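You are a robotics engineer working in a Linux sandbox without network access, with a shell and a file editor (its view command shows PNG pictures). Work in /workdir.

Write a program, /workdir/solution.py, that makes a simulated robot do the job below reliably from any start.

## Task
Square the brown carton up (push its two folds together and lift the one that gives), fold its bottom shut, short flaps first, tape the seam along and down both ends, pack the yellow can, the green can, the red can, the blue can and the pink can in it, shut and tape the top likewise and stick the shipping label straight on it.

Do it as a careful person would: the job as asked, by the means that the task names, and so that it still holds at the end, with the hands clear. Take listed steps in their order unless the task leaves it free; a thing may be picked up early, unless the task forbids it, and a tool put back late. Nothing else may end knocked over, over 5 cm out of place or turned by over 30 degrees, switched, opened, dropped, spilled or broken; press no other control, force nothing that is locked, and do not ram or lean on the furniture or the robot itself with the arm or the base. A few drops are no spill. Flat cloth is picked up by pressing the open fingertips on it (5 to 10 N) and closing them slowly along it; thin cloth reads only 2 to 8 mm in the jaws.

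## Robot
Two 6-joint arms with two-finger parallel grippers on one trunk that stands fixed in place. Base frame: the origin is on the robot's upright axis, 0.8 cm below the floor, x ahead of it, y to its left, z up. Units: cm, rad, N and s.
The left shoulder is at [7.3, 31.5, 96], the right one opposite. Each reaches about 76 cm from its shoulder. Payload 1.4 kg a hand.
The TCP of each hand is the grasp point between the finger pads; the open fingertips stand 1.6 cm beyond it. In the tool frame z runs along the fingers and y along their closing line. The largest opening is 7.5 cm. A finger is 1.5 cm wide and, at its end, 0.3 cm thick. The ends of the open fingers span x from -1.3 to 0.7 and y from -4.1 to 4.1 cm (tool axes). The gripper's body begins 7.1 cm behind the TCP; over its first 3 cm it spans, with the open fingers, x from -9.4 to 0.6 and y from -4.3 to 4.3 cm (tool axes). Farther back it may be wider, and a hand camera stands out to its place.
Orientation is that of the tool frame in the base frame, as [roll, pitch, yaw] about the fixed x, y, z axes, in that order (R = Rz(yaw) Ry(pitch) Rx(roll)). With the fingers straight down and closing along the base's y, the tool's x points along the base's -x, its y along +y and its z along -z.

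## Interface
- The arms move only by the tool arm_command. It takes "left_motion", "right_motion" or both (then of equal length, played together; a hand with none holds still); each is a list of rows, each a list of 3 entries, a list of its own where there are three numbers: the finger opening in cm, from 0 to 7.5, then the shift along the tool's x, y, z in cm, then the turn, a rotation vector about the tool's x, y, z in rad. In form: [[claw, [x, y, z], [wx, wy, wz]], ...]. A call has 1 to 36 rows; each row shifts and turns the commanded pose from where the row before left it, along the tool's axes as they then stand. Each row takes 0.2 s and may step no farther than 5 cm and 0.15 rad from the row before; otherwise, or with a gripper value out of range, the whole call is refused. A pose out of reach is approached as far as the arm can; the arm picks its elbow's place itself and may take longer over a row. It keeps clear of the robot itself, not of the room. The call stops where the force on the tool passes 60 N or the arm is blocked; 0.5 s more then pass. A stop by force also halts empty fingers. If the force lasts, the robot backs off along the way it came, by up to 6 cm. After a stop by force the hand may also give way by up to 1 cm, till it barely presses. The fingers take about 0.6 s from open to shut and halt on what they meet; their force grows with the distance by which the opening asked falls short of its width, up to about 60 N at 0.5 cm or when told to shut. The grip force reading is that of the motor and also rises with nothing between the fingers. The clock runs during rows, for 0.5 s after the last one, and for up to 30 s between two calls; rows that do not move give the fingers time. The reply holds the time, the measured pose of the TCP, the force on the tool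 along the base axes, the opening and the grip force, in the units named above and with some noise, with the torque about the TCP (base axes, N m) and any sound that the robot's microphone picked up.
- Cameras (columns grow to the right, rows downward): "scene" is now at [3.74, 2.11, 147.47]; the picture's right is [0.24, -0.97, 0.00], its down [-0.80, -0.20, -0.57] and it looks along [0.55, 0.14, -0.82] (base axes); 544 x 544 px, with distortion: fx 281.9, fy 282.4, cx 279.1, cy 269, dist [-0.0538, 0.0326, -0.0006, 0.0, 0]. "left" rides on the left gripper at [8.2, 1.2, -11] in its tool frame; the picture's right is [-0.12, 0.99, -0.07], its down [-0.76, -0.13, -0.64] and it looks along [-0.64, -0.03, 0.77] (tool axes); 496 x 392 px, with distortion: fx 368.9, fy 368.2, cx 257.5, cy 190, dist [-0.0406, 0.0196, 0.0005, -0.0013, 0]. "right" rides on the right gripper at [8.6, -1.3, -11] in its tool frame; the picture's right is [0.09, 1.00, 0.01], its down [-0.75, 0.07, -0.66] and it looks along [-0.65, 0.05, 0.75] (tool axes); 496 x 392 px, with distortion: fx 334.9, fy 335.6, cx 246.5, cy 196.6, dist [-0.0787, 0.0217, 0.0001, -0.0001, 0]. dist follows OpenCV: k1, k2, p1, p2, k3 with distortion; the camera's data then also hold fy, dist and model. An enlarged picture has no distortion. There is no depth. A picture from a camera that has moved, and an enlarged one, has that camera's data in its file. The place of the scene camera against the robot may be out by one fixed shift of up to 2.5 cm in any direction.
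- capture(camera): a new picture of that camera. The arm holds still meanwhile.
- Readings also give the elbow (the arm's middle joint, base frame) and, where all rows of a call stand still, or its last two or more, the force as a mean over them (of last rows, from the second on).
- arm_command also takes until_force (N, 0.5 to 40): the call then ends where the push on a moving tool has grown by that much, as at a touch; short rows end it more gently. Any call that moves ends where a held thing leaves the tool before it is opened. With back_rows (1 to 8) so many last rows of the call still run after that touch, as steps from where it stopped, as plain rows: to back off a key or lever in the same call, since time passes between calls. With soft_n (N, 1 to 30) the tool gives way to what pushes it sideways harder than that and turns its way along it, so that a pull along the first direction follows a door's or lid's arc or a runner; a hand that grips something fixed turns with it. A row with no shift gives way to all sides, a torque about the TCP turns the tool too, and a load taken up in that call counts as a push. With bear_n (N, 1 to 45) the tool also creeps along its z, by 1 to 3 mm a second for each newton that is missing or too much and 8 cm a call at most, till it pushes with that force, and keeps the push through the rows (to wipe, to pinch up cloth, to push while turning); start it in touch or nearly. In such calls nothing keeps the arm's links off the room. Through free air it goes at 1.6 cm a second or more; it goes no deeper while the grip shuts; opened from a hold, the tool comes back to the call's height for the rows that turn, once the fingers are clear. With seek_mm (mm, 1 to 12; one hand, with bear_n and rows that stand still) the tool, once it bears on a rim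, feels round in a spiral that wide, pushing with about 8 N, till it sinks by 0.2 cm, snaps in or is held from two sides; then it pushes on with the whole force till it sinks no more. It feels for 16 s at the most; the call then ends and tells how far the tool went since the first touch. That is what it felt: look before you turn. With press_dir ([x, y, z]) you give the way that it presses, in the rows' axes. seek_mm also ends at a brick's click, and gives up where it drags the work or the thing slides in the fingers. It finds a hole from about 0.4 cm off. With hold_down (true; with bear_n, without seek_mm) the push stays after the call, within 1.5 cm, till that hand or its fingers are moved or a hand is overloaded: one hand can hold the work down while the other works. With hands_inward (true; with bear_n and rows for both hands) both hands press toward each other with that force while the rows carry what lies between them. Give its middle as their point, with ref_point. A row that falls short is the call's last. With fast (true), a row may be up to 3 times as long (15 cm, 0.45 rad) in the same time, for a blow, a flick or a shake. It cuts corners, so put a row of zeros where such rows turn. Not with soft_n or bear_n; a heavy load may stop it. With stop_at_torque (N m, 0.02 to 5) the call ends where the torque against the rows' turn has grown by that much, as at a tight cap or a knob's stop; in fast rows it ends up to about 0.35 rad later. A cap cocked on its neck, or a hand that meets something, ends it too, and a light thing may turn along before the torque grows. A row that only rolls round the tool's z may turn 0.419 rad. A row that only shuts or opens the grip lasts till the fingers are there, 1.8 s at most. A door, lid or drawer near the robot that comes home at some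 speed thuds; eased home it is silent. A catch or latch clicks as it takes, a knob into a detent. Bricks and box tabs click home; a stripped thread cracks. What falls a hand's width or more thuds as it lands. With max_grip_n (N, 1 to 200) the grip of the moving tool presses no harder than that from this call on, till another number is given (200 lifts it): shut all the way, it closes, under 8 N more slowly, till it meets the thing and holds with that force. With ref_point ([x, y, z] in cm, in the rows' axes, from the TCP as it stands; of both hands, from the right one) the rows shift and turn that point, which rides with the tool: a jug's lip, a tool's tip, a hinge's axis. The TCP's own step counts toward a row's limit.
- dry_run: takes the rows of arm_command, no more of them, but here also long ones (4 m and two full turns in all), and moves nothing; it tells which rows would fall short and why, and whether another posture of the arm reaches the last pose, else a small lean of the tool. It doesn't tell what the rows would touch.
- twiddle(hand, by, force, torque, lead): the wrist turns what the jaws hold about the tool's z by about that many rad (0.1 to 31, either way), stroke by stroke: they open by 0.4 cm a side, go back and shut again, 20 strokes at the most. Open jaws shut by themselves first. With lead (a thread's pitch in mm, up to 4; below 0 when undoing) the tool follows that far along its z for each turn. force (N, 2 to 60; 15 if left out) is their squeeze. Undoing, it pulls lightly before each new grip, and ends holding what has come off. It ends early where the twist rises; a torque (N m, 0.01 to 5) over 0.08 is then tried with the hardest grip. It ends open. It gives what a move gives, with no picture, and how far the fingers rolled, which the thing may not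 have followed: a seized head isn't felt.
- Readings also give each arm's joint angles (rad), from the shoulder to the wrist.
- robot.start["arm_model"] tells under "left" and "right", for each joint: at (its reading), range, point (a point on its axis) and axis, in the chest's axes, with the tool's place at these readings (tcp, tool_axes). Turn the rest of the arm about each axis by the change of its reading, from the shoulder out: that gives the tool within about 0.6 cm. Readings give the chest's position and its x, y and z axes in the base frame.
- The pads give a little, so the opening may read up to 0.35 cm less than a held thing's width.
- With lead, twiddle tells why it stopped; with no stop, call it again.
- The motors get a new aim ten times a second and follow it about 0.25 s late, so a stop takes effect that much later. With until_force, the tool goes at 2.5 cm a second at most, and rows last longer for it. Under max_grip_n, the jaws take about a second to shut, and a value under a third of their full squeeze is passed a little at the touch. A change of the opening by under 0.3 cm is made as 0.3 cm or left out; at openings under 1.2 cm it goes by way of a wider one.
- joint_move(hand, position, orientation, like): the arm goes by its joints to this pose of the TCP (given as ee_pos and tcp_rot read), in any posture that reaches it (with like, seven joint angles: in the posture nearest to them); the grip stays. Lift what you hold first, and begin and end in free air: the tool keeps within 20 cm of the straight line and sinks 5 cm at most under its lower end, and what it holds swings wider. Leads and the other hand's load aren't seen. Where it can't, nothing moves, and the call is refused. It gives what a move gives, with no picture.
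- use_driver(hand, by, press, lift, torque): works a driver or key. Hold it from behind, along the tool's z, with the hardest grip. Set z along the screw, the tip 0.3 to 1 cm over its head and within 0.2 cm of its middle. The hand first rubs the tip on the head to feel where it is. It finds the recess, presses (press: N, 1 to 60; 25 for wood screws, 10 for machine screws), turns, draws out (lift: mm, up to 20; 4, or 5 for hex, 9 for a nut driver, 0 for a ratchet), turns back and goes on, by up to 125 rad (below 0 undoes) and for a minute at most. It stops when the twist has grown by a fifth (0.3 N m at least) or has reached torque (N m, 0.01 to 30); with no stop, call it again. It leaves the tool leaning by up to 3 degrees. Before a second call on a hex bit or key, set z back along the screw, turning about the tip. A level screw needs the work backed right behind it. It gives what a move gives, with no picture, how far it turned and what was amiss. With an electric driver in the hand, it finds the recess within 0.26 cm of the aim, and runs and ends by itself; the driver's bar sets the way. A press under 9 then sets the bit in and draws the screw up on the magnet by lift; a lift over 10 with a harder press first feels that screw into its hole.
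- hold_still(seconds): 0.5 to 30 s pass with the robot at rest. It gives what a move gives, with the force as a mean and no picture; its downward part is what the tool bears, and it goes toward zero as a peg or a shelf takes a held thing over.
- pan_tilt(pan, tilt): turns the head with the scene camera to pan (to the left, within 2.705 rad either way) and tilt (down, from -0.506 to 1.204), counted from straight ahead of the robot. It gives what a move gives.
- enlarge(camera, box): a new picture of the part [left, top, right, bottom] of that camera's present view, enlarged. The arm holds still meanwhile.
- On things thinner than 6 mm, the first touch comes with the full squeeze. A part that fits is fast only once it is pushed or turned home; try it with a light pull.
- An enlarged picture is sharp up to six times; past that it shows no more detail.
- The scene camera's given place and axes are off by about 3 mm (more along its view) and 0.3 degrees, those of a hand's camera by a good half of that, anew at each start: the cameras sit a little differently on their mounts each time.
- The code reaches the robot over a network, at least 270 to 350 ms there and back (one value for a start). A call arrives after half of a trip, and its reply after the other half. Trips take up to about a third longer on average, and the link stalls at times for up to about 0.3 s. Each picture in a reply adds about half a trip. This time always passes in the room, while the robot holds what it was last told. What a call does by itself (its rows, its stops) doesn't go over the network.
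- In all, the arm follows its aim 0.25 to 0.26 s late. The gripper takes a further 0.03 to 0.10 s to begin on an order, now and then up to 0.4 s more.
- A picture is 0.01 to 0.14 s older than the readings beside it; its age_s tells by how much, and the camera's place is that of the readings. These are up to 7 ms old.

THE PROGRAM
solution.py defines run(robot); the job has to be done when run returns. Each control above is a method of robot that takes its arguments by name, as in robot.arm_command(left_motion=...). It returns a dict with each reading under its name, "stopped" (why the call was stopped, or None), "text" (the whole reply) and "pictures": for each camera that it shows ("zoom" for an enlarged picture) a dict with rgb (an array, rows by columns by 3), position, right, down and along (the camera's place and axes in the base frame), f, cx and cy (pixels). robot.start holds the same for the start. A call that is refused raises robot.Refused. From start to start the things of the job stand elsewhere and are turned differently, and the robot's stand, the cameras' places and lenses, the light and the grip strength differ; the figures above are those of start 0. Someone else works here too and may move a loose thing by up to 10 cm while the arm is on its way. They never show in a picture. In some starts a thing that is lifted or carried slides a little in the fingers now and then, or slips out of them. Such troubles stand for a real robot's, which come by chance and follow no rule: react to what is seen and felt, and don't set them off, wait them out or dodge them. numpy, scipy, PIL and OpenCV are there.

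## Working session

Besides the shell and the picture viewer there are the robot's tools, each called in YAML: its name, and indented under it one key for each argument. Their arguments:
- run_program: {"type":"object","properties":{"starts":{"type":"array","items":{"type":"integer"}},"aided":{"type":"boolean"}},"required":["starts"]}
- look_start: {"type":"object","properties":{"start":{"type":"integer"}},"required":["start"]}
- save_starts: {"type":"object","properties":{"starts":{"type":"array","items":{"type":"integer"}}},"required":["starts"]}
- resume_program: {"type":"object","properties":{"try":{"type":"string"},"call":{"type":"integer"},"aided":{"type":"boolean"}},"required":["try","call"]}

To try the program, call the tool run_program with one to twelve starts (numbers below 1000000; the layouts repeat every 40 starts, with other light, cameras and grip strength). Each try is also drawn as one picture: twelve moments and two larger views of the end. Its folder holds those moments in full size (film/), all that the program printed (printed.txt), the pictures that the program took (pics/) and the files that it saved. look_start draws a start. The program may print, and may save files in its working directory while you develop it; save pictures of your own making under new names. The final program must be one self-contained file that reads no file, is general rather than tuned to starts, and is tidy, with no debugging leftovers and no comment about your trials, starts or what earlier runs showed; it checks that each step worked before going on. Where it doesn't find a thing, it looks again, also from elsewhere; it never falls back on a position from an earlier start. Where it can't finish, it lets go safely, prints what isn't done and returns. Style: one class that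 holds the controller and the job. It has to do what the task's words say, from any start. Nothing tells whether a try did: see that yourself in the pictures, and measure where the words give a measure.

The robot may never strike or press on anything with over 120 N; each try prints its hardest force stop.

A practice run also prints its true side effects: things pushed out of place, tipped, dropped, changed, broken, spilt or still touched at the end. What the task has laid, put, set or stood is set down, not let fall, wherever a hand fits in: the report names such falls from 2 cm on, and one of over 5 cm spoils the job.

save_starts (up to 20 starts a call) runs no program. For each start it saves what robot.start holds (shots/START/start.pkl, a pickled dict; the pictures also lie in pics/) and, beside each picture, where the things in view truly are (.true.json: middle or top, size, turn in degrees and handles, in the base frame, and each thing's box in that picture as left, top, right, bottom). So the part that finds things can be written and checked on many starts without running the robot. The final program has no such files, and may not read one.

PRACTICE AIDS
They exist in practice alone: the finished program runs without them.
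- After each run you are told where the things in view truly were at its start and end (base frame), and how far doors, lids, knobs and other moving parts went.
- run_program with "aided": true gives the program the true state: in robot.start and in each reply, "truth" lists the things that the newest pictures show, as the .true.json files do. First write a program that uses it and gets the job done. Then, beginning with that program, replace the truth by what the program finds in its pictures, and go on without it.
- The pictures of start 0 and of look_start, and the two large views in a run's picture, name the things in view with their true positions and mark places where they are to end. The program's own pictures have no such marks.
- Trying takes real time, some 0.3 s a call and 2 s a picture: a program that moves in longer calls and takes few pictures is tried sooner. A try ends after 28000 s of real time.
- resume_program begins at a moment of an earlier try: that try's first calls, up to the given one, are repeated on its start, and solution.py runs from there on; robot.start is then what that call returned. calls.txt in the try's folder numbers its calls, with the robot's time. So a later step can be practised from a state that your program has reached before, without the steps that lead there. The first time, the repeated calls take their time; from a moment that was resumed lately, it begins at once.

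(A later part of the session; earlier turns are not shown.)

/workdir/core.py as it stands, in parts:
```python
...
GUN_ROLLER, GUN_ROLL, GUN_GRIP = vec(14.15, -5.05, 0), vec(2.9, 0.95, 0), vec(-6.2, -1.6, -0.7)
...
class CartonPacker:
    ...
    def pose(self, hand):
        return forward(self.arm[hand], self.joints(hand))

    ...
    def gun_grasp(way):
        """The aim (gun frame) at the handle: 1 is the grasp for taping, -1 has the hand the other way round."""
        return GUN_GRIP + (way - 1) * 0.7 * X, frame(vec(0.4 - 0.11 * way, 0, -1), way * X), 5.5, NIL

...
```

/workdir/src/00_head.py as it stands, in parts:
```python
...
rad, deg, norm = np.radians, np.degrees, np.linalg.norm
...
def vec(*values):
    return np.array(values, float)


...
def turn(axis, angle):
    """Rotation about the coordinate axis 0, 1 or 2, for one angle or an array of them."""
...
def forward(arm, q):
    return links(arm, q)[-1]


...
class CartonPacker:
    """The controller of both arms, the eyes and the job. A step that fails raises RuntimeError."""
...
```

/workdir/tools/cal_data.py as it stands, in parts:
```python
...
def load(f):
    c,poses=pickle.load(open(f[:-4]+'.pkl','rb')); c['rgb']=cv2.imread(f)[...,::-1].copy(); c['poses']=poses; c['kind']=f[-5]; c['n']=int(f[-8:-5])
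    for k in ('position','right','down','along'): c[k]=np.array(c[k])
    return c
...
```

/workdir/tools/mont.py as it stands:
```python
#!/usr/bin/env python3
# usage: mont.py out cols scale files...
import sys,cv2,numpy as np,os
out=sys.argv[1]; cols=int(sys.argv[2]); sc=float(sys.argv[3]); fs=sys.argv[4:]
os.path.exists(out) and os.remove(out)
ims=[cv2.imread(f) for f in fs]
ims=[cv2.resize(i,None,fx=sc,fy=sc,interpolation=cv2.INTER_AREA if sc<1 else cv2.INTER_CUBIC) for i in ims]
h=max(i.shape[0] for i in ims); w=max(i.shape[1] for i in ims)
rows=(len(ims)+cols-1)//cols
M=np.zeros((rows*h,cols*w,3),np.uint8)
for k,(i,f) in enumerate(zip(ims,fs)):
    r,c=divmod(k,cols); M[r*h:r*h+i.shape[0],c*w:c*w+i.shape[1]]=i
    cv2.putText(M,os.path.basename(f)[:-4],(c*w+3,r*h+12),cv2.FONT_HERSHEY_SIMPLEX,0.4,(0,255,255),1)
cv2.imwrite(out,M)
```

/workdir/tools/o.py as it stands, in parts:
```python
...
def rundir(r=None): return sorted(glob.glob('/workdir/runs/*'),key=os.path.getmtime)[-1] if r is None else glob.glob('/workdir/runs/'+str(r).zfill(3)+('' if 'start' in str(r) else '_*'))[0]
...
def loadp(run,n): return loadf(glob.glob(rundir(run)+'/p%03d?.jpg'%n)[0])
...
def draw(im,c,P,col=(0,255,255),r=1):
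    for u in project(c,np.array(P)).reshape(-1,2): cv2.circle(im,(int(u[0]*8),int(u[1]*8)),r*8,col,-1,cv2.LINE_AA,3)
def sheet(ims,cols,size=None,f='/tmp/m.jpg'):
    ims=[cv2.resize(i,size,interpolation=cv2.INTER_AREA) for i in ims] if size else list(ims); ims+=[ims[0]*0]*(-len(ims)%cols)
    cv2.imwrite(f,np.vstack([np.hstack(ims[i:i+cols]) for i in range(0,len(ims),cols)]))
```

View /tmp/m.jpg

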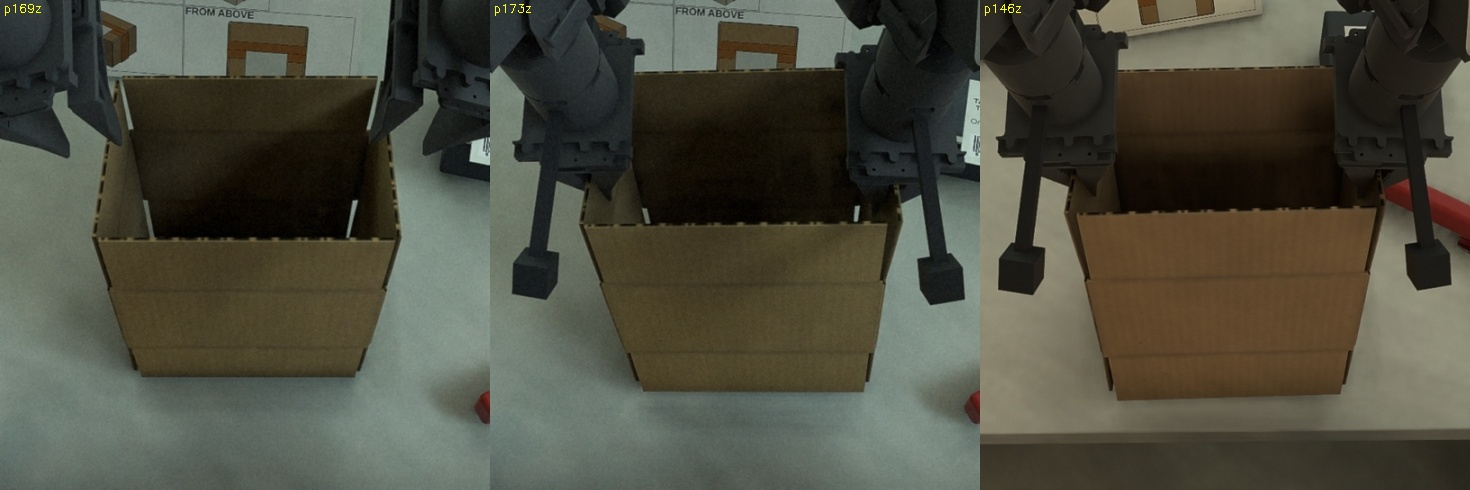

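```bash
cd /workdir; for r in 070 079 080; do echo == $r; grep "   carton" runs/${r}_start18/log.txt | cut -c1-90 | awk 'NR<16'; done; cat src/60_tape.py; cat src/constants.py
```

```text
== 070
[96]    carton [40.49  3.3  73.4 ] -83 2.0 [0. 0. 0. 0.]
[101]    carton [40.7   2.62 73.4 ] -84 17.2 [0. 0. 0. 0.]
[106]    carton [40.9   2.22 73.4 ] -84 51.1 [0. 0. 0. 0.]
[109]    carton [40.9   2.22 73.4 ] -84 51.1 [0. 0. 0. 0.]
[116]    carton [36.79 -0.19 92.  ] -89 54.9 [ 0.  -0.8  0.1  1.8]
[119]    carton [36.79 -0.19 92.  ] -89 54.9 [ 0.  -0.8  0.1  1.8]
[127]    carton [38.8  -0.73 92.  ] -88 87.5 [0.3 0.7 0.1 1.5]
[130]    carton [38.8  -0.73 92.  ] -88 87.5 [0.3 0.7 0.1 1.5]
[134]    carton [39.09 -1.46 92.  ] -90 87.3 [52.4 50.9 -1.2  0.8]
[137]    carton [39.38 -2.14 92.  ] -92 87.4 [82.6 90.2 -1.2 -0.3]
[140]    carton [39.47 -2.84 92.  ] -93 87.4 [94.  95.6 -1.2 -0.3]
[143]    carton [39.47 -2.84 92.  ] -93 87.4 [94.  95.6 -1.2 -0.3]
[149]    carton [39.12 -2.42 92.  ] -19 87.4 [93.7 94.6 -0.1 -0.3]
[152]    carton [39.12 -2.42 92.  ] -19 87.4 [93.7 94.6 -0.1 -0.3]
[157]    carton [39.63 -1.61 92.  ] -17 87.4 [90.7 91.4 48.3  2.6]
== 079
[330]    carton [38.02  8.63 84.8 ] -18 87.4 [ 1.1 -1.1 -0.7 -0. ] ('y', [6.2, -2.5], 0) (
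[336]    carton [38.69  3.9  84.8 ] -1 87.4 [ 1.1 -1.1 -0.7  1.2] ('y', [6.2, -2.6], 0) ('
[339]    carton [38.69  3.9  84.8 ] -1 87.4 [ 1.1 -1.1 -0.7  1.2] ('y', [6.2, -2.6], 0) ('
[343]    carton [37.12  5.69 84.8 ] 1 87.4 [101.4  12.8  -0.7   0.4] ('y', [6.8, -2.4], 0)
[347]    carton [36.86  5.86 84.8 ] 3 87.4 [60.  15.2 -0.7  0.4] ('y', [6.7, -2.3], 0) ('g
== 080
[340]    carton [38.69  3.9  84.8 ] -1 87.4 [ 1.1 -1.1 -0.7  1.2] ('y', [6.2, -2.6], 0) ('
[344]    carton [39.12  3.59 84.8 ] 1 87.4 [101.6   1.4  -0.7   0.4] ('y', [6.1, -2.6], 0)
[349]    carton [39.12  3.59 84.8 ] 1 87.4 [101.7  53.8  -0.7   0.4] ('y', [6.1, -2.6], 0)
[353]    carton [39.62  3.59 84.8 ] 1 87.4 [ 99.5 101.8  -0.7   0.4] ('y', [6.2, -2.7], 0)
[361]    carton [39.79  3.1  84.8 ] -1 87.4 [90.  90.  90.3  0.4] ('y', [6.1, -2.6], 0) ('
[366]    carton [39.69  3.1  84.8 ] -1 87.4 [90.  90.  90.3 48.7] ('y', [6.2, -2.6], 0) ('
[368]    carton [39.69  3.1  84.8 ] -1 87.4 [90.  90.  90.3 48.7] ('y', [6.2, -2.6], 0) ('
[371]    carton [39.79  3.1  84.8 ] -1 87.4 [90.  90.  90.3 90.3] ('y', [6.1, -2.7], 0) ('

    # ------------------------------------------------------------------ taping

    @staticmethod
    def gun_grasp(way):
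        """The aim (gun frame) at the handle: 1 is the grasp for taping, -1 has the hand the other way round."""
        return GUN_GRIP + (way - 1) * 0.7 * X, frame(vec(0.4 - 0.11 * way, 0, -1), way * X), 5.5, NIL

    def take_gun(self):
        """Takes it for taping; if it points the wrong way for that, it is laid aside first."""
        def cost(pose):
            balls = pose[0] + GUN_BALLS[:, :3] @ pose[1].T, GUN_BALLS[:, 3]
            room = min(*self.gaps(balls, 'table', *GUN_PARTS).values(), *[self.inside_table(p) - 2 for p in balls[0]])
            return (norm(pose[0] - self.gun[0]) + pose[0][1] + 30 * max(3 - room, 0)
                    + 300 * max(0.25 - self.margin('right', placed(pose, self.gun_grasp(1))), 0))

        if self.margin('right', placed(self.gun, self.gun_grasp(1))) < -0.15:
            self.grip_gun(-1)
            self.gun_home = self.gun_home or self.gun
            self.put_gun_down(min(((vec(x, y, self.gun[0][2]), turn(2, rad(yaw))) for x in range(28, 50, 3)
                                   for y in range(-46, -29, 3) for yaw in (-80, -95)), key=cost))
        self.grip_gun(1)

    def grip_gun(self, way):
        grasp = self.gun_grasp(way)
        for _ in range(4):
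            before = self.gun
            self.travel('right', changed(grasp, 9 * Z), self.gun)
            self.see_gun('right')
            if norm(self.gun[0] - before[0]) < 1.5:
                self.move(self.gun, 2, right=[changed(grasp, 5 * Z), grasp])
                self.grip(0, 'right')
                if 1.5 < self.opening('right') < 3:
                    self.hold_gun_at(*grasp[:2])
                    for part in GUN_PARTS:
                        del self.obstacles[part]
                    self.nudge('right', 12 * Z)
                    return
                self.grip(5.5, 'right')
                self.nudge('right', 9 * Z)
        raise RuntimeError('the tape gun could not be gripped')

    def hold_gun_at(self, p, axes):
        """Notes the tool's pose in the gun's frame."""
        self.held['right'] = {'grasp': (p, axes, 0, NIL), 'tip': (GUN_ROLLER - p) @ axes, 'weight': 4.5,
                              'middle': (vec(2, -0.5, 0) - p) @ axes,
                              'balls': np.c_[(GUN_BALLS[:, :3] - p) @ axes, GUN_BALLS[:, 3]]}

    def put_gun_down(self, pose):
        grasp, self.gun = self.held['right']['grasp'], pose
        self.travel('right', changed(grasp, 11 * Z), pose)
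        self.move(pose, right=changed(grasp, 1.5 * Z))
        self.move(pose, 0.5, right=changed(grasp, 0.3 * Z))
        self.held['right'] = None
        self.move(pose, right=grasp, dwell=2)
        self.grip(5, 'right')
        self.nudge('right', 9 * Z)
        self.see_gun('right')

    def roller_at(self, x, z, lean, along=0, up=0):
        """The aim (carton frame) with the roller over the seam and the handle leaning toward the robot."""
        axes = turn(1, -rad(lean)) @ np.c_[-Z, X, -Y]
        aim = placed((vec(x, 0, z) - axes @ GUN_ROLLER, axes), self.held['right']['grasp'])
        return changed(aim, force=vec(along, 0, up))

    def roll(self, *waypoints, step=0.5, dwell=0):
        """Moves the gun while the left hand leans against its push; gives the roller's x and z, and the replies."""
        hold, along = self.aim['left'], self.carton[1][:, 0]
        aims = [placed(self.carton, self.roller_at(*waypoint)) for waypoint in waypoints]
        text = self.move(step=step, dwell=dwell, right=aims,
                         left=[changed(hold, force=hold[3] * Z - along * (aim[3] @ along)) for aim in aims])
        x, y, z = (self.tip('right') - self.carton[0]) @ self.carton[1]
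        self.log('roll', vec(*waypoints[-1]), 'at', vec(x, y, z), 'F', (self.push('right') @ self.carton[1]).round(), 'lean', round(deg(np.arcsin((self.pose('right')[1] @ self.held['right']['grasp'][1].T)[2, 1]))), 'rips', text.count('rip,') + text.count('rip\n') + text.endswith('rip'))  #DEV
        return x, z, text

    @staticmethod
    def across_seam(height, opening, force=0):
        """The left hand's aim with one fingertip on each long flap, at the near end."""
        return touch(vec(-6.5, 0, height + 0.2), frame(0.3 * X - Z, -X), opening, -force * Z)

    def hold_flaps_shut(self):
        self.approach(left=lambda: self.across_seam(8.5, 7.5))
        self.move(self.carton, 1, dwell=3, left=[self.across_seam(*waypoint) for waypoint in (
            (7, 7.5), (3.6, 7.5), (2, 6.3, 4), (1, 5.7, 8), (0, 5.5, 24), (0, 3, 24))])

    def tape_seam(self):
        """With the flaps held shut: up the far end, along the seam and down the near end, feeling for both edges."""
        def beside_seam(height, force=0):
            return touch(vec(-2, 6.3, height + 0.2), self.long_fork('left', 90)[1], 0, -force * Z)

        self.flaps[:] = 90
        self.see_carton()
        self.travel('right', self.roller_at(14.5, 3, 12), self.carton)
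        self.picture('right')  #DEV
        self.move(self.carton, right=[self.roller_at(14, -6, 8), self.roller_at(12.4, -6, 8)])
        wall = self.roll((11.5, -6, 8, -6), dwell=2)[0]
        wall = self.roll((wall, -5, 8, -5, 1), (wall, -2.5, 12, -4.5, 1), (wall, -1, 14, -3, 1), step=0.4)[0]
        for height in np.arange(-0.5, 4, 0.4):
            x, top, _ = self.roll((wall, height, 14, -2.7, 0.5), step=0.2)
            if x < wall - 1:
                break
        x, top, _ = self.roll((x - 0.5, top, 14, -0.5, -5))
        top = self.roll((wall - 5.5, top, 3, -1, -6))[1]
        self.move(left=[changed(self.aim['left']), changed(self.aim['left'], self.carton[1] @ vec(-2, 2, 2.5))])
        self.move(self.carton, left=[changed(beside_seam(3), vec(-4, 1, 0)), beside_seam(3), beside_seam(0), beside_seam(0, 20)])
        self.snap('hold2', self.carton[0], 16)  #DEV
        top = self.roll((0, top, 20, -1, -6), (-7, top, 38, -1, -6), (-8.7, top, 43, -1, -3), step=0.6)[1]
        for place in np.arange(-9.5, -16, -0.5):
            x, z, _ = self.roll((place, top, 45, -0.5, -2.7), step=0.25)
            if z < top - 0.7:
                break
        x = self.roll((x, top - 1.5, 50, 0, -1), (x, top - 1.7, 54, 4, -1), step=0.4)[0]
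        x, z, _ = self.roll((x, top - 6.2, 54, 4.5, -1.5), step=0.4)
        self.cut_tape(x, z)
        self.move(self.carton, left=[beside_seam(0), beside_seam(7)])

    def cut_tape(self, x, z):
        text = self.roll((x, z, 40, 5), (x - 0.5, z - 0.3, 28, 5), dwell=1)[2]
        text += self.roll((x - 3, z, 30), (x - 3.5, 7, 30), step=1.5)[2]
        self.snap('cut', self.carton[0], 16)  #DEV
        if 'snap' not in text:
            raise RuntimeError('the tape was not cut')

# The carton. Its frame has x along the seam and lies in the middle of the upper rim; while the carton is
# flat or on its side, it lies on the table under the middle of the lower long wall.
LENGTH, WIDTH, HEIGHT, FLAP, BOARD = 21.2, 15.2, 11.1, 7.5, 0.37

# The cans: x and y in the carton, and the heading, tilt and lean that keep the hand off the upright flaps
SLOTS = {'yellow': (6.8, -3.6, 180, 44, 11), 'green': (-0.2, -3.6, 180, -3, 11), 'red': (-7, -3.6, 180, -3, 11),
         'blue': (3.9, 3.9, 90, 3, 0), 'pink': (-3.9, 3.9, 90, 3, 0)}

# The tape gun. Its frame lies in its middle, with x along the handle toward the roll.
GUN_ROLLER, GUN_ROLL, GUN_GRIP = vec(14.15, -5.05, 0), vec(2.9, 0.95, 0), vec(-6.2, -1.6, -0.7)
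GUN_PARTS = {'gun handle': (vec(-9, -1.6, -0.8), vec(6.3, 1.2, 2.1)), 'gun roll': (GUN_ROLL, vec(5.1, 5.1, 2.9)),
             'gun nose': (vec(11.5, -3.5, 0), vec(3.8, 2.8, 2.9))}
GUN_BALLS = np.array([(-14, -1.6, 0, 1.6), (-11, -1.6, 0, 1.6), (13, -4, 0, 3), (9.5, -3, 0, 3)]
                     + [(2.9 + 3 * np.cos(a), 0.95 + 3 * np.sin(a), 0, 3) for a in np.arange(6) * np.pi / 3])

# The shipping label. Its frame lies in its middle, with x from the free end toward the feeder.
LABEL, FEEDER = vec(11.4, 7.6), vec(11.8, 12, 7.5)
```

```bash
cd /workdir; for r in 071 072 074 075 081; do echo == $r; grep -E "roll|heard" runs/${r}_start18/log.txt | grep -v rolled | sed 's/  */ /g' | cut -c1-110 | awk '{a[NR]=$0} END{for(i=1;i<=NR;i++) if (a[i] !~ /rips 0/ || a[i+1] !~ /rips 0/) print a[i]}' | head -14; done; rm -f /tmp/m.jpg; ls runs/084_start46/p2[0-5]*jpg | tr '\n' ' '
```

```text
== 071
[176] roll [11.8 -6. 8. -5. ] at [10.74 0.16 -5.88] F [-4. 1. -1.]
[177] roll [10.74 -1. 14. -4.5 1. ] at [10.73 0.46 -0.12] F [-4. 0. -0.]
[178] roll [10.73 -0.5 14. -4.5 1. ] at [10.33 0.67 0.48] F [-4. -0. -0.]
[179] roll [10.73 -0.1 14. -4.5 1. ] at [7.84 1.36 1.17] F [-2. -0. -2.]
[180] roll [ 7.84 1.17 14. -1. -5. ] at [ 5.27 -0.03 1.02] F [ 1. 1. -6.]
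[181] roll [ 5.73 1.02 5. -1. -6. ] at [ 5.04 -0.03 1. ] F [-1. 0. -6.]
[186] roll [-8. 1. 42. -1. -6.] at [-8.5 0.15 0.92] F [-1. -1. -5.]
[187] roll [-9.5 0.92 45. -1. -6. ] at [-9.99 0.24 0.96] F [-0. 0. -6.]
[188] roll [-10. 0.92 45. -1. -6. ] at [-10.46 0.26 0.98] F [ 1. 1. -8.]
[189] roll [-10.5 0.92 45. -1. -6. ] at [-10.9 0.22 1.03] F [ 1. 2. -8.]
[190] roll [-11. 0.92 45. -1. -6. ] at [-11.52 0.3 0.97] F [ 0. 1. -7.]
[191] roll [-11.5 0.92 45. -1. -6. ] at [-14.11 -1.85 -3.15] F [ 2. 2. -3.]
[192] roll [-14.11 -1.38 47. 4. -1.5 ] at [-12.31 -1.9 -1.54] F [ 3. 1. -1.]
[193] roll [-12.31 -6.28 47. 4.5 -1.5 ] at [-12.24 -0.46 -6.51] F [ 4. 0. -1.]
== 072
[177] roll [11.8 -6. 8. -5. ] at [10.7 0.15 -5.82] F [-4. 1. -1.] lean 6 rips 0
[178] roll [10.7 -1. 14. -4.5 1. ] at [10.85 0.26 -0.63] F [-4. 0. 0.] lean 14 rips 3
[180] roll [10.85 -0.1 14. -4.5 1. ] at [10.12 0.51 0.68] F [-4. 1. -1.] lean 13 rips 0
[181] roll [10.85 0.3 14. -4.5 1. ] at [7.21 1.21 1.17] F [-2. -0. -2.] lean 10 rips 1
[182] roll [ 7.21 1.17 14. -1. -5. ] at [5. 0.19 1. ] F [ 1. 1. -7.] lean 11 rips 1
[183] roll [ 5.85 1. 5. -1. -6. ] at [4.96 0.12 1. ] F [-0. -0. -6.] lean 4 rips 0
[188] roll [-8.7 1. 43. -1. -3. ] at [-9.34 0.28 1.12] F [ 0. 1. -4.] lean 42 rips 7
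[194] roll [-12.56 -0.58 47. 4. -1. ] at [-12.25 -0.74 -0.94] F [ 5. 1. -1.] lean 48 rips 0
[195] roll [-12.25 -5.08 47. 4.5 -1.5 ] at [-12.27 -0.36 -5.49] F [ 5. 0. -2.] lean 47 rips 2
[203] roll [-20.27 -9.49 8. ] at [-20.53 0.69 -8.78] F [ 0. 1. -2.] lean 8 rips 0
== 074
[177] roll [11.8 -6. 8. -5. ] at [10.73 0.09 -5.86] F [-4. 1. -1.] lean 6 rips 0
[178] roll [10.73 -1. 14. -4.5 1. ] at [10.81 0.07 -0.68] F [-4. 1. 0.] lean 14 rips 2
[180] roll [10.81 -0.1 14. -4.5 1. ] at [10.33 0.38 0.38] F [-4. 0. 0.] lean 14 rips 0
[181] roll [10.81 0.3 14. -4.5 1. ] at [7.48 1.2 1.17] F [-2. -0. -1.] lean 10 rips 1
[182] roll [ 7.48 1.17 14. -1. -5. ] at [5.07 0.25 1.01] F [ 1. 0. -6.] lean 10 rips 1
[183] roll [ 5.81 1.01 5. -1. -6. ] at [4.92 0.04 0.99] F [-0. -0. -6.] lean 4 rips 0
[188] roll [-8.7 0.99 43. -1. -3. ] at [-9.42 0.34 1.11] F [ 0. 1. -4.] lean 42 rips 6
[194] roll [-12.61 -0.59 47. 4. -1. ] at [-12.29 -0.79 -0.96] F [ 5. 1. -1.] lean 47 rips 0
[195] roll [-12.29 -5.09 47. 4.5 -1.5 ] at [-12.28 -0.41 -5.54] F [ 4. -0. -0.] lean 47 rips 2
== 075
[177] roll [11.5 -6. 8. -6. ] at [10.56 0.14 -5.74] F [-5. 1. -1.] lean 6 rips 0
[178] roll [10.56 -1. 14. -3. 1. ] at [10.8 0.36 -0.06] F [-3. 1. -0.] lean 15 rips 2
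[181] roll [10.8 0.3 14. -2.7 0.5] at [8.86 0.42 1.13] F [-1. 1. -1.] lean 12 rips 0
[182] roll [ 8.36 1.13 14. -0.5 -5. ] at [7.22 0.02 1.05] F [ 0. 0. -5.] lean 12 rips 1
[183] roll [ 4.8 1.05 5. -1. -6. ] at [ 4.23 -0.04 1.02] F [-1. 1. -7.] lean 4 rips 1
[188] roll [-8.7 1.02 43. -1. -3. ] at [-9.59 0.27 1.11] F [ 2. 2. -5.] lean 42 rips 7
[194] roll [-12.62 -0.59 47. 4. -1. ] at [-12.26 -0.9 -0.93] F [ 4. 1. -1.] lean 48 rips 0
[195] roll [-12.26 -5.09 47. 4.5 -1.5 ] at [-12.29 -0.4 -5.47] F [ 5. 1. -1.] lean 47 rips 2
[196] TEXT heard: snap
[197] roll [-15.79 7. 30. ] at [-15.95 0.48 7.37] F [ 0. 0. -1.] lean 30 rips 0
== 081
[383] roll [11.5 -6. 8. -6. ] at [10.7 0.06 -5.81] F [-5. 1. -2.] lean 7 rips 1
[384] roll [10.7 -1. 14. -3. 1. ] at [10.47 0.81 0.25] F [-2. 0. -0.] lean 14 rips 2
[387] roll [10.47 0.3 14. -2.7 0.5 ] at [8.33 0.62 0.95] F [-1. 1. -2.] lean 11 rips 0
[388] roll [ 7.83 0.95 14. -0.5 -5. ] at [ 6.64 -0.19 0.79] F [ 1. 2. -7.] lean 12 rips 1
[389] roll [ 4.47 0.79 5. -1. -6. ] at [ 4.03 -0.4 0.76] F [-1. 2. -7.] lean 4 rips 1
[394] roll [-8.7 0.76 43. -1. -3. ] at [-9.4 0.49 0.89] F [-1. -1. -1.] lean 42 rips 6
[400] roll [-12.58 -0.81 47. 4. -1. ] at [-12.05 -1.16 -1.13] F [3. 0. 2.] lean 48 rips 0
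[401] TEXT heard: rip, rip, snap, rip
[401] roll [-12.05 -5.31 47. 4.5 -1.5 ] at [-12.04 -0.75 -5.94] F [ 3. -1. 2.] lean 47 rips 3
[402] TEXT heard: snap
[403] roll [-15.54 7. 30. ] at [-15.52 0.21 7.16] F [-1. -1. 1.] lean 30 rips 0
runs/084_start46/p203z.jpg runs/084_start46/p205z.jpg runs/084_start46/p207r.jpg runs/084_start46/p222z.jpg runs/084_start46/p235z.jpg runs/084_start46/p243r.jpg runs/084_start46/p246z.jpg runs/084_start46/p249z.jpg runs/084_start46/p251z.jpg runs/084_start46/p255z.jpg runs/084_start46/p258z.jpg 
```

```bash
cd /workdir; rm -f /tmp/m.jpg; cd runs/084_start46; python3 ../../tools/mont.py /tmp/m.jpg 3 0.95 p207r.jpg p222z.jpg p235z.jpg p246z.jpg p251z.jpg p255z.jpg; python3 - <<'E'
import json,glob
for n in (41,43,44,45,46,48,49,50,53,60):
    f=sorted(glob.glob(f'/workdir/runs/084_start{n}/truth_*.json'))[0]
    T={t['name']:t for t in json.load(open(f))}; print(n,T['red tape gun']['size'],T['red tape gun']['foot_top_z'],T['shipping label']['size'])
T=json.load(open('/workdir/runs/084_start46/truth_246.json')); print([t['name'] for t in T])
print([t for t in T if t['name']=='brown carton'])
E
```

```text
41 [30.7, 12.5, 5.8] [74.4, 80.2] [7.6, 11.4, 0.0]
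43 [30.7, 12.5, 5.8] [74.1, 79.9] [7.6, 11.4, 0.0]
44 [30.7, 12.5, 5.8] [73.2, 79.0] [7.6, 11.4, 0.0]
45 [30.7, 12.5, 5.8] [73.1, 78.9] [7.6, 11.4, 0.0]
46 [30.7, 12.5, 5.8] [74.3, 80.1] [7.6, 11.4, 0.0]
48 [30.7, 12.5, 5.8] [74.8, 80.6] [7.6, 11.4, 0.0]
49 [30.7, 12.5, 5.8] [73.3, 79.1] [7.6, 11.4, 0.0]
50 [30.7, 12.5, 5.8] [74.5, 80.3] [7.6, 11.4, 0.0]
53 [30.7, 12.5, 5.8] [74.0, 79.8] [7.6, 11.4, 0.0]
60 [30.7, 12.5, 5.8] [73.4, 79.2] [7.6, 11.4, 0.0]
['brown carton', 'yellow can', 'brown carton inside', 'green can', 'red can', 'blue can', 'pink can', 'shipping label', 'brown carton back wall', 'brown carton back bottom flap', 'brown carton back top flap', 'brown carton front bottom flap', 'brown carton front top flap', 'brown carton right bottom flap', 'brown carton left bottom flap', 'brown carton right wall']
[{'name': 'brown carton', 'centre': [39.4, -7.1, 87.5], 'size': [21.0, 11.1, 0.4], 'yaw': -15.0, 'tilt': 90, 'foot_top_z': [81.9, 93.1]}]
```

View /tmp/m.jpg

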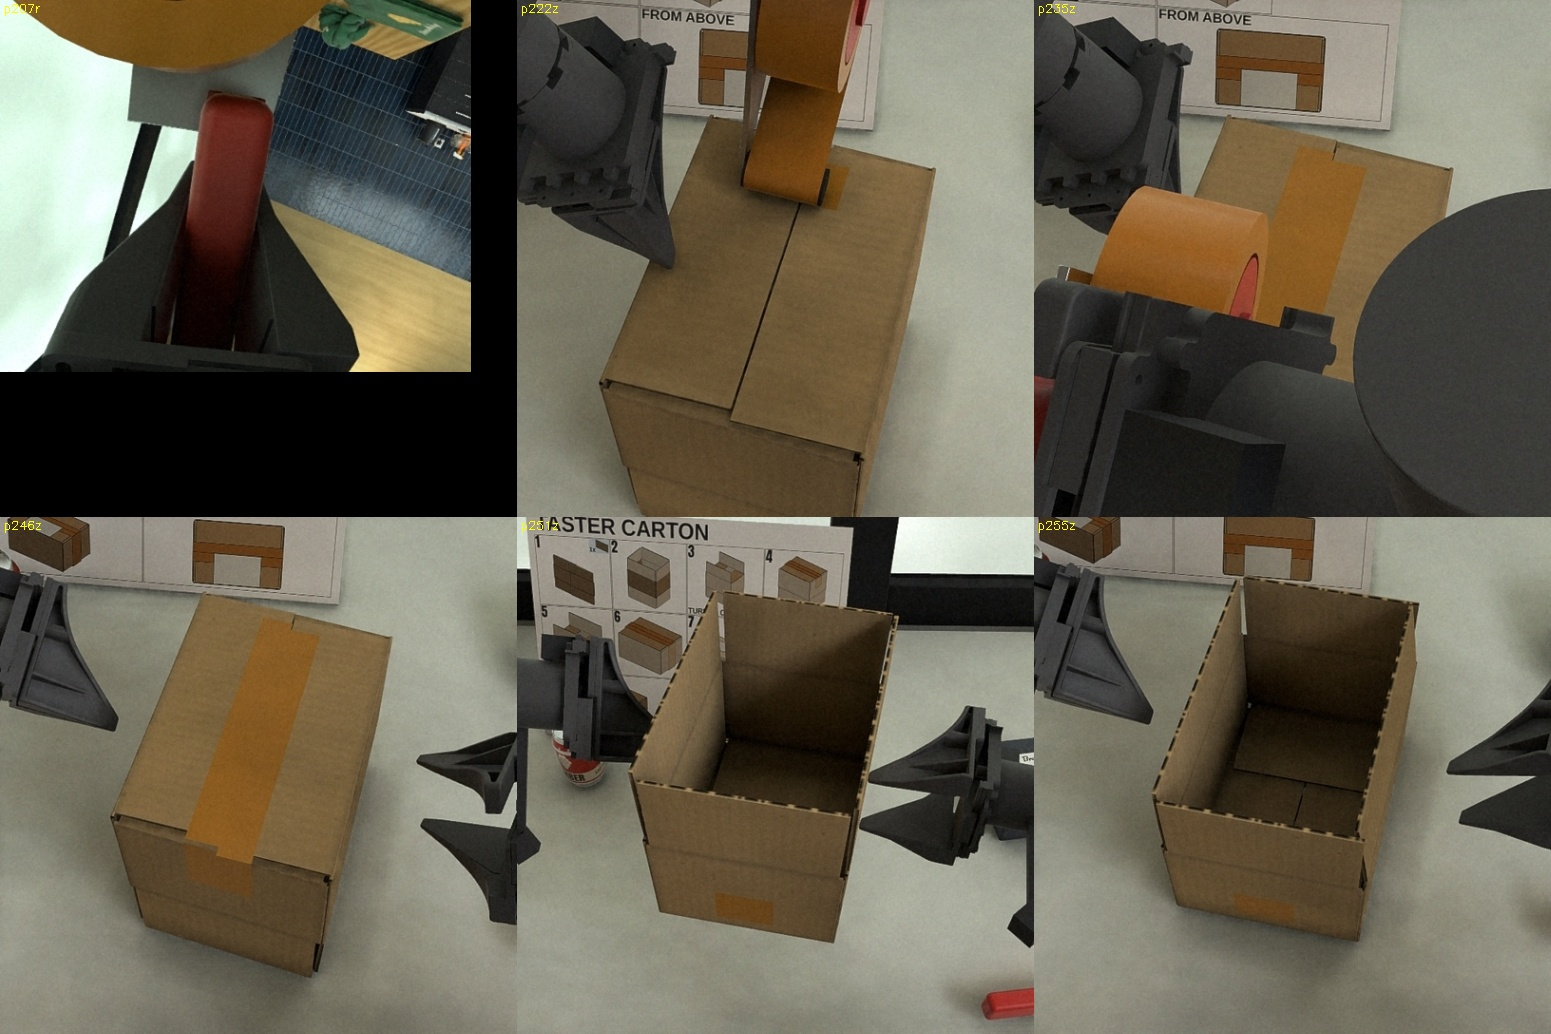

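```bash
cd /workdir; rm -f /tmp/m.jpg; ls runs/075_start18/*r.jpg runs/081_start18/*r.jpg runs/084_start46/p19*r.jpg; python3 tools/mont.py /tmp/m.jpg 3 0.95 runs/084_start46/p207r.jpg $(ls runs/075_start18/*r.jpg | sed -n 2p)  $(ls runs/081_start18/*r.jpg | sed -n 2p) runs/084_start46/p19*r.jpg runs/084_start46/p243r.jpg $(ls runs/081_start18/*r.jpg | sed -n 1p); python3 - <<'E'
import json,glob
for f in sorted(glob.glob('/workdir/runs/084_start46/truth_*.json')):
    T={t['name']:t for t in json.load(open(f))}
    if 'red tape gun' in T and f[-8:-5] in ('076','198','199','243'): print(f[-8:],T['red tape gun'])
E
grep tips runs/084_start46/log.txt | cut -c150-500
```

```text
runs/075_start18/p175r.jpg
runs/075_start18/p206r.jpg
runs/081_start18/p375r.jpg
runs/081_start18/p381r.jpg
runs/081_start18/p412r.jpg
runs/084_start46/p198r.jpg
198.json {'name': 'red tape gun', 'centre': [34.1, -36.6, 77.2], 'size': [30.7, 12.5, 5.8], 'yaw': -83.0, 'tilt': 0, 'foot_top_z': [74.3, 80.1], 'handles': [[31.3, -27.5, 77.2]]}
243.json {'name': 'red tape gun', 'centre': [34.8, -37.4, 77.2], 'size': [30.7, 12.5, 5.8], 'yaw': -83.0, 'tilt': 0, 'foot_top_z': [74.3, 80.1], 'handles': [[32.0, -28.3, 77.2]]}
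0.2, 0.5, 0.3, 0.1, 0.3, 0.4, 0.3, 0.1] scatter 0.03 joints [[0.1, -0.1, 0.2, 2.4, -0.2, -0.4], [0.0, 0.4, -0.3, 2.3, 0.3, 1.0]] scene [-0.69 -0.21  1.64]
```

View /tmp/m.jpg

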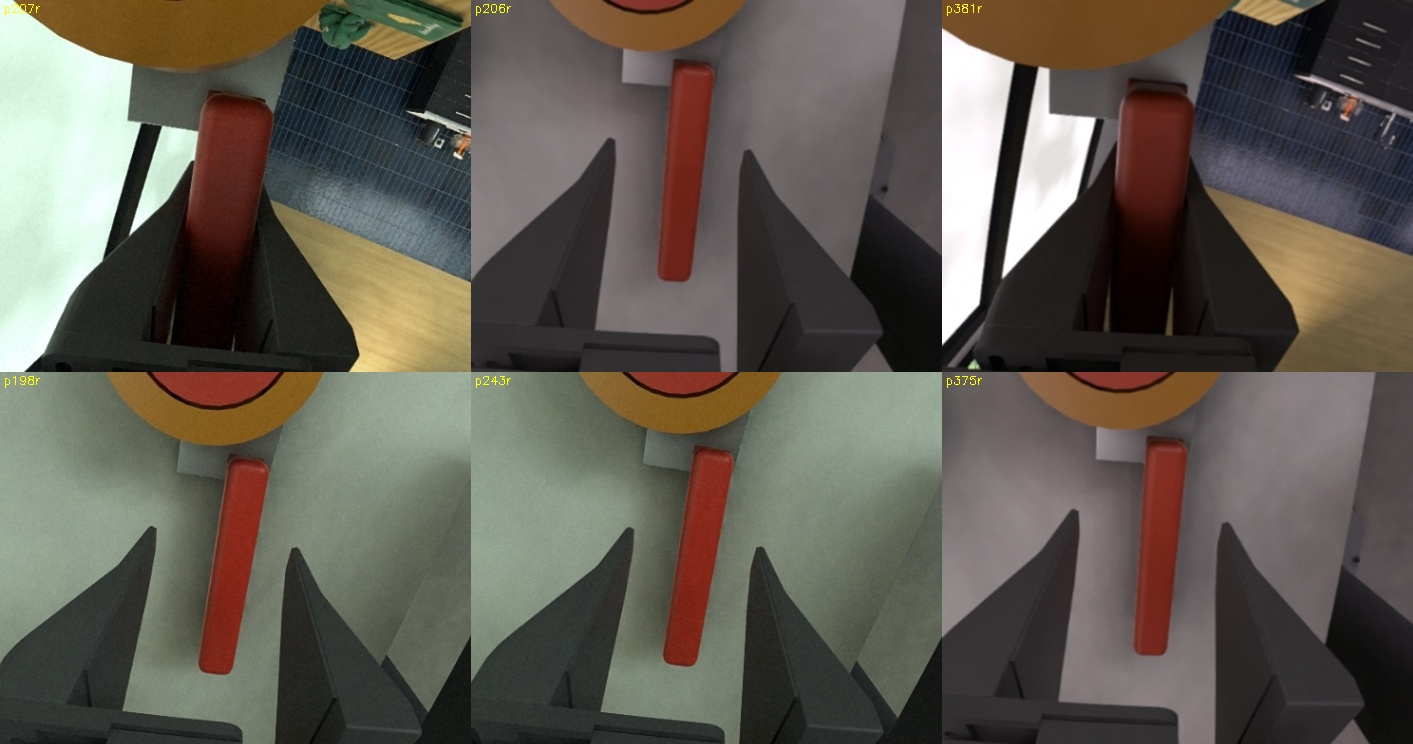

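```bash
cd /workdir; rm -f /tmp/m.jpg; cat src/00_head.py | sed -n '1,60p;150,191p'; cat src/20_calib.py | sed -n 1,45p; cat src/30_eyes.py; cat > /tmp/a.py <<'E'
import sys; sys.path.insert(0,"/workdir/tools"); from o import *
ims=[]
for r,n in (('084_start46',207),('081_start18',381),('075_start18',175),('084_start46',198),('084_start46',243),('081_start18',375)):
    c=loadp(r,n); im=c['rgb'][...,::-1].copy(); st=c.get('state')
    if st is None: st=pickle.load(open(sorted(glob.glob(rundir(r)+'/state_*.pkl'))[0],'rb'))
    if n in (207,381,175):
        p,A=forward(st['arm']['right'],c['q']['right']); g=CartonPacker.gun_grasp(1); B=A@g[1].T; pose=(p-B@g[0],B)
    else: t=c['truth']['red tape gun']; pose=(vec(*t['centre']),turn(2,rad(t['yaw'])))
    a=np.linspace(0,6.3,80); P=[GUN_ROLL+vec(r_*np.cos(x),r_*np.sin(x),2.6) for x in a for r_ in (5.3,3.8)]+[vec(x,-1.6+y,1.6) for x in np.arange(-15.3,-2.9,.5) for y in (-1.15,1.15)]
    draw(im,c,pose[0]+np.array(P)@pose[1].T); ims.append(im)
    t=c['truth'].get('red tape gun'); print(n,t and ((vec(*t['centre'])-pose[0])@pose[1],(vec(*t['handles'][0])-pose[0])@pose[1]))
sheet(ims,3)
E
python3 /tmp/a.py
```

```text
"""Sets up a flat carton, packs five cans in it, tapes it shut and labels it.

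Units are cm, N and rad in the base frame; the angles of flaps and leans are in degrees.
An "aim" is a tuple (TCP position, tool axes, finger opening, force to exert).
A "box" is a tuple (middle, axes, half sizes), an "arm" one of (side, shoulder, axes of its mount).
"""
import re
from contextlib import suppress
from itertools import product

import cv2
import numpy as np
from scipy.ndimage import map_coordinates
from scipy.spatial.transform import Rotation

rad, deg, norm = np.radians, np.degrees, np.linalg.norm
EYE = np.eye(3)
X, Y, Z = EYE
NIL = np.zeros(3)


def vec(*values):
    return np.array(values, float)


# The robot
HANDS = ('left', 'right')
SIDE = {'left': -1.0, 'right': 1.0}
OTHER = {'left': 'right', 'right': 'left'}
ARMS = {hand: (SIDE[hand], vec(6, -30 * SIDE[hand], 96), EYE) for hand in HANDS}
JOINT_LOW = vec(-2.583, -1.536, 0.035, -1.536, 0.035, -2.059)
JOINT_HIGH = vec(3.019, 2.059, 3.054, 1.536, 3.107, 2.059)
JOINT_STIFFNESS = vec(80, 80, 80, 10, 10, 10)
JOINT_SAG = rad(vec(0, 1.0, 0.33, 2.9, 3.3, 0))
JOINT_PLAY = rad(vec(0.17, 0.04, 0, 0, 0.15, 0.05))
JOINT_LEVER = vec(45, 45, 35, 22, 17, 9)
PARKED = vec(-0.75, 0.1, 1.5, 1.2, 1.57, 0)
WRIST_TO_TCP = vec(4.4, 0, 16.63)
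FINGERTIP = vec(0, 0, 1.6)
TRUNK = [(vec(0, 0, 81.5), EYE, vec(16.2, 45, 3)), (vec(5, 30, 90), EYE, vec(5, 5, 8)),
         (vec(5, -30, 90), EYE, vec(5, 5, 8)), (vec(-5, 0, 115), EYE, vec(4, 4, 35)),
         (vec(2, 0, 150), EYE, vec(7, 7, 7))]
#CONSTANTS


def unit(v):
    return v / norm(v, axis=-1, keepdims=True)


def rotation(rotvec):
    return Rotation.from_rotvec(rotvec).as_matrix()


def rotvec_of(matrix):
    return Rotation.from_matrix(matrix).as_rotvec()


def turn(axis, angle):
    """Rotation about the coordinate axis 0, 1 or 2, for one angle or an array of them."""
    i, j = (axis + 1) % 3, (axis + 2) % 3
    """Directions in the base frame that pixels look along."""
    n = seen = (pixels - picture['centre']) / picture['focus']
    for _ in range(5):
        r2 = (n ** 2).sum(-1, keepdims=True)
        n = seen / (1 + picture['k'][0] * r2 + picture['k'][1] * r2 ** 2)
    return unit(n @ picture['axes'][:, :2].T + picture['axes'][:, 2])


def on_level(picture, pixels, height):
    """Points at a given height that pixels show."""
    d = rays(picture, pixels)
    return picture['position'] + d * (height - picture['position'][2]) / d[..., 2:]


def fit(errors, x, tolerances):
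    """Gauss-Newton; errors(x) gives the measurements' errors, weighed robustly, and the priors' ones."""
    for tolerance in tolerances:
        measured, prior = errors(x)
        now = np.r_[measured, prior]
        weight = np.r_[(1 + (measured / tolerance) ** 2) ** -0.5, np.ones(len(prior))]
        slope = np.array([np.concatenate(errors(x + step)) - now for step in 1e-3 * np.eye(len(x))]) * 1e3
        x = x - np.linalg.lstsq((slope * weight).T, now * weight, rcond=None)[0]
    return x
#HELPERS


class CartonPacker:
    """The controller of both arms, the eyes and the job. A step that fails raises RuntimeError."""

    def __init__(self, robot):
        self.robot = robot
        self.reading = dict(robot.start)
        self.arm = dict(ARMS)
        self.joint_offset = {hand: np.zeros(6) for hand in HANDS}
        self.camera_offset = np.zeros(6)
        self.obstacles = {'table': (vec(60, 0, 43), EYE, vec(45, 90, 43))}
        self.aim, self.posture, self.commanded = {}, {}, {}
        self.last_way = {hand: np.zeros(6) for hand in HANDS}
        self.held = {hand: None for hand in HANDS}
        for hand in HANDS:
            self.take_over(hand, self.opening(hand))
#INIT

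    # ------------------------------------------------------------------ cameras

    def picture(self, camera='scene', at=None, half=None):
        """A picture with its camera's corrected pose; with at, an enlarged one of that spot of the scene."""
        if at is None:
            raw = self.call('capture', camera=camera)['pictures'][camera]
        else:
            size = self.overview['rgb'].shape[0]
            r = min(size / 2, half * self.overview['focus'][0] / ((at - self.overview['position'])
                                                                  @ self.overview['axes'][:, 2]))
            u = np.clip(project(self.overview, at), r, size - r)
            raw = self.call('enlarge', camera=camera, box=[int(v) for v in np.r_[u - r, u + r]])['pictures']['zoom']
        position, axes = vec(*raw['position']), frame(vec(*raw['along']), vec(*raw['right']))
        if camera == 'scene':
            position, axes = position + self.camera_offset[:3], rotation(self.camera_offset[3:]) @ axes
        else:
            (read_p, read_axes), (p, true_axes) = self.read_pose(camera), self.pose(camera)
            correction = true_axes @ read_axes.T
            position, axes = p + correction @ (position - read_p), correction @ axes
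        return {'rgb': np.asarray(raw['rgb'], np.uint8), 'position': position, 'axes': axes,
                'focus': vec(raw['f'], raw.get('fy', raw['f'])), 'centre': vec(raw['cx'], raw['cy']),
                'k': raw.get('dist', (0, 0))}

    @staticmethod
    def features(picture):
        grey = cv2.normalize(cv2.cvtColor(picture['rgb'], cv2.COLOR_RGB2GRAY), None, 0, 255, cv2.NORM_MINMAX)
        points, looks = cv2.SIFT_create(1500, contrastThreshold=0.03).detectAndCompute(grey, None)
        return np.array([point.pt for point in points]), looks

    def find_leaflet(self):
        """The rough middle of the leaflet: where the table holds the most print."""
        points = on_level(self.overview, self.features(self.overview)[0], 85)
        points = points[(points[:, 0] > 45) & (norm(points[:, :2], axis=1) < 105)]
        near = norm(points[:, None] - points, axis=-1) < 18
        return points[near[near.sum(1).argmax()]].mean(0)

    def tour(self, hand, poses, opening, stops):
        """Visits some of the poses, as unlike each other as can be, and yields at each."""
        choice = np.array([q for q, margin in (inverse(self.arm[hand], *pose) for pose in poses) if margin > 0.2])
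        choice = choice[self.clearance(hand, choice, opening) > 3]
        chosen = [PARKED]
        for _ in range(min(stops, len(choice))):
            apart = norm((choice[:, None] - np.array(chosen)) * vec(3, 2, 2, 1, 1, 0.7), axis=-1)
            chosen.append(choice[apart.min(1).argmax()])

    # ------------------------------------------------------------------ finding things

    def find_table_outline(self):
        """The hull of the plain, table-coloured parts of the overview; the place of work keeps off its edge."""
        view = plan_view(self.overview, vec(55, 0, self.table), EYE, (40, 85), 2).astype(np.float32)
        shade = np.log((cv2.GaussianBlur(view, (0, 0), 1) + 10) / (self.white + 10))
        change = cv2.morphologyEx(shade, cv2.MORPH_GRADIENT, np.ones((3, 3))).max(2)
        plain = opened((change < 0.1) & (np.ptp(shade, axis=2) < 0.12) & (shade.mean(2) > -0.45), 5)
        parts = [pixels / 2 + vec(15, -85) for pixels in blobs(plain)]
        parts = [part for part in parts if (abs(part - vec(52, 0)) < vec(14, 40)).all(1).sum() > 20]
        self.table_outline = cv2.convexHull(np.vstack(parts).astype(np.float32))
        self.bench = vec(41 + np.clip(11 - self.inside_table((41, 3)), 0, 2.5), 0, self.table)

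    def inside_table(self, point):
        return cv2.pointPolygonTest(self.table_outline, (float(point[0]), float(point[1])), True)
207 (array([ 0.63,  0.69, -0.35]), array([-8.76, -0.89,  0.2 ]))
381 (array([-0.26,  0.55,  0.13]), array([-9.61, -1.12,  0.37]))
175 (array([-0.16,  0.62,  0.51]), array([-9.58, -1.  ,  0.66]))
198 (array([0., 0., 0.]), array([-9.37, -1.67,  0.  ]))
243 (array([0., 0., 0.]), array([-9.37, -1.67,  0.  ]))
375 (array([0., 0., 0.]), array([-9.33, -1.81,  0.  ]))
```

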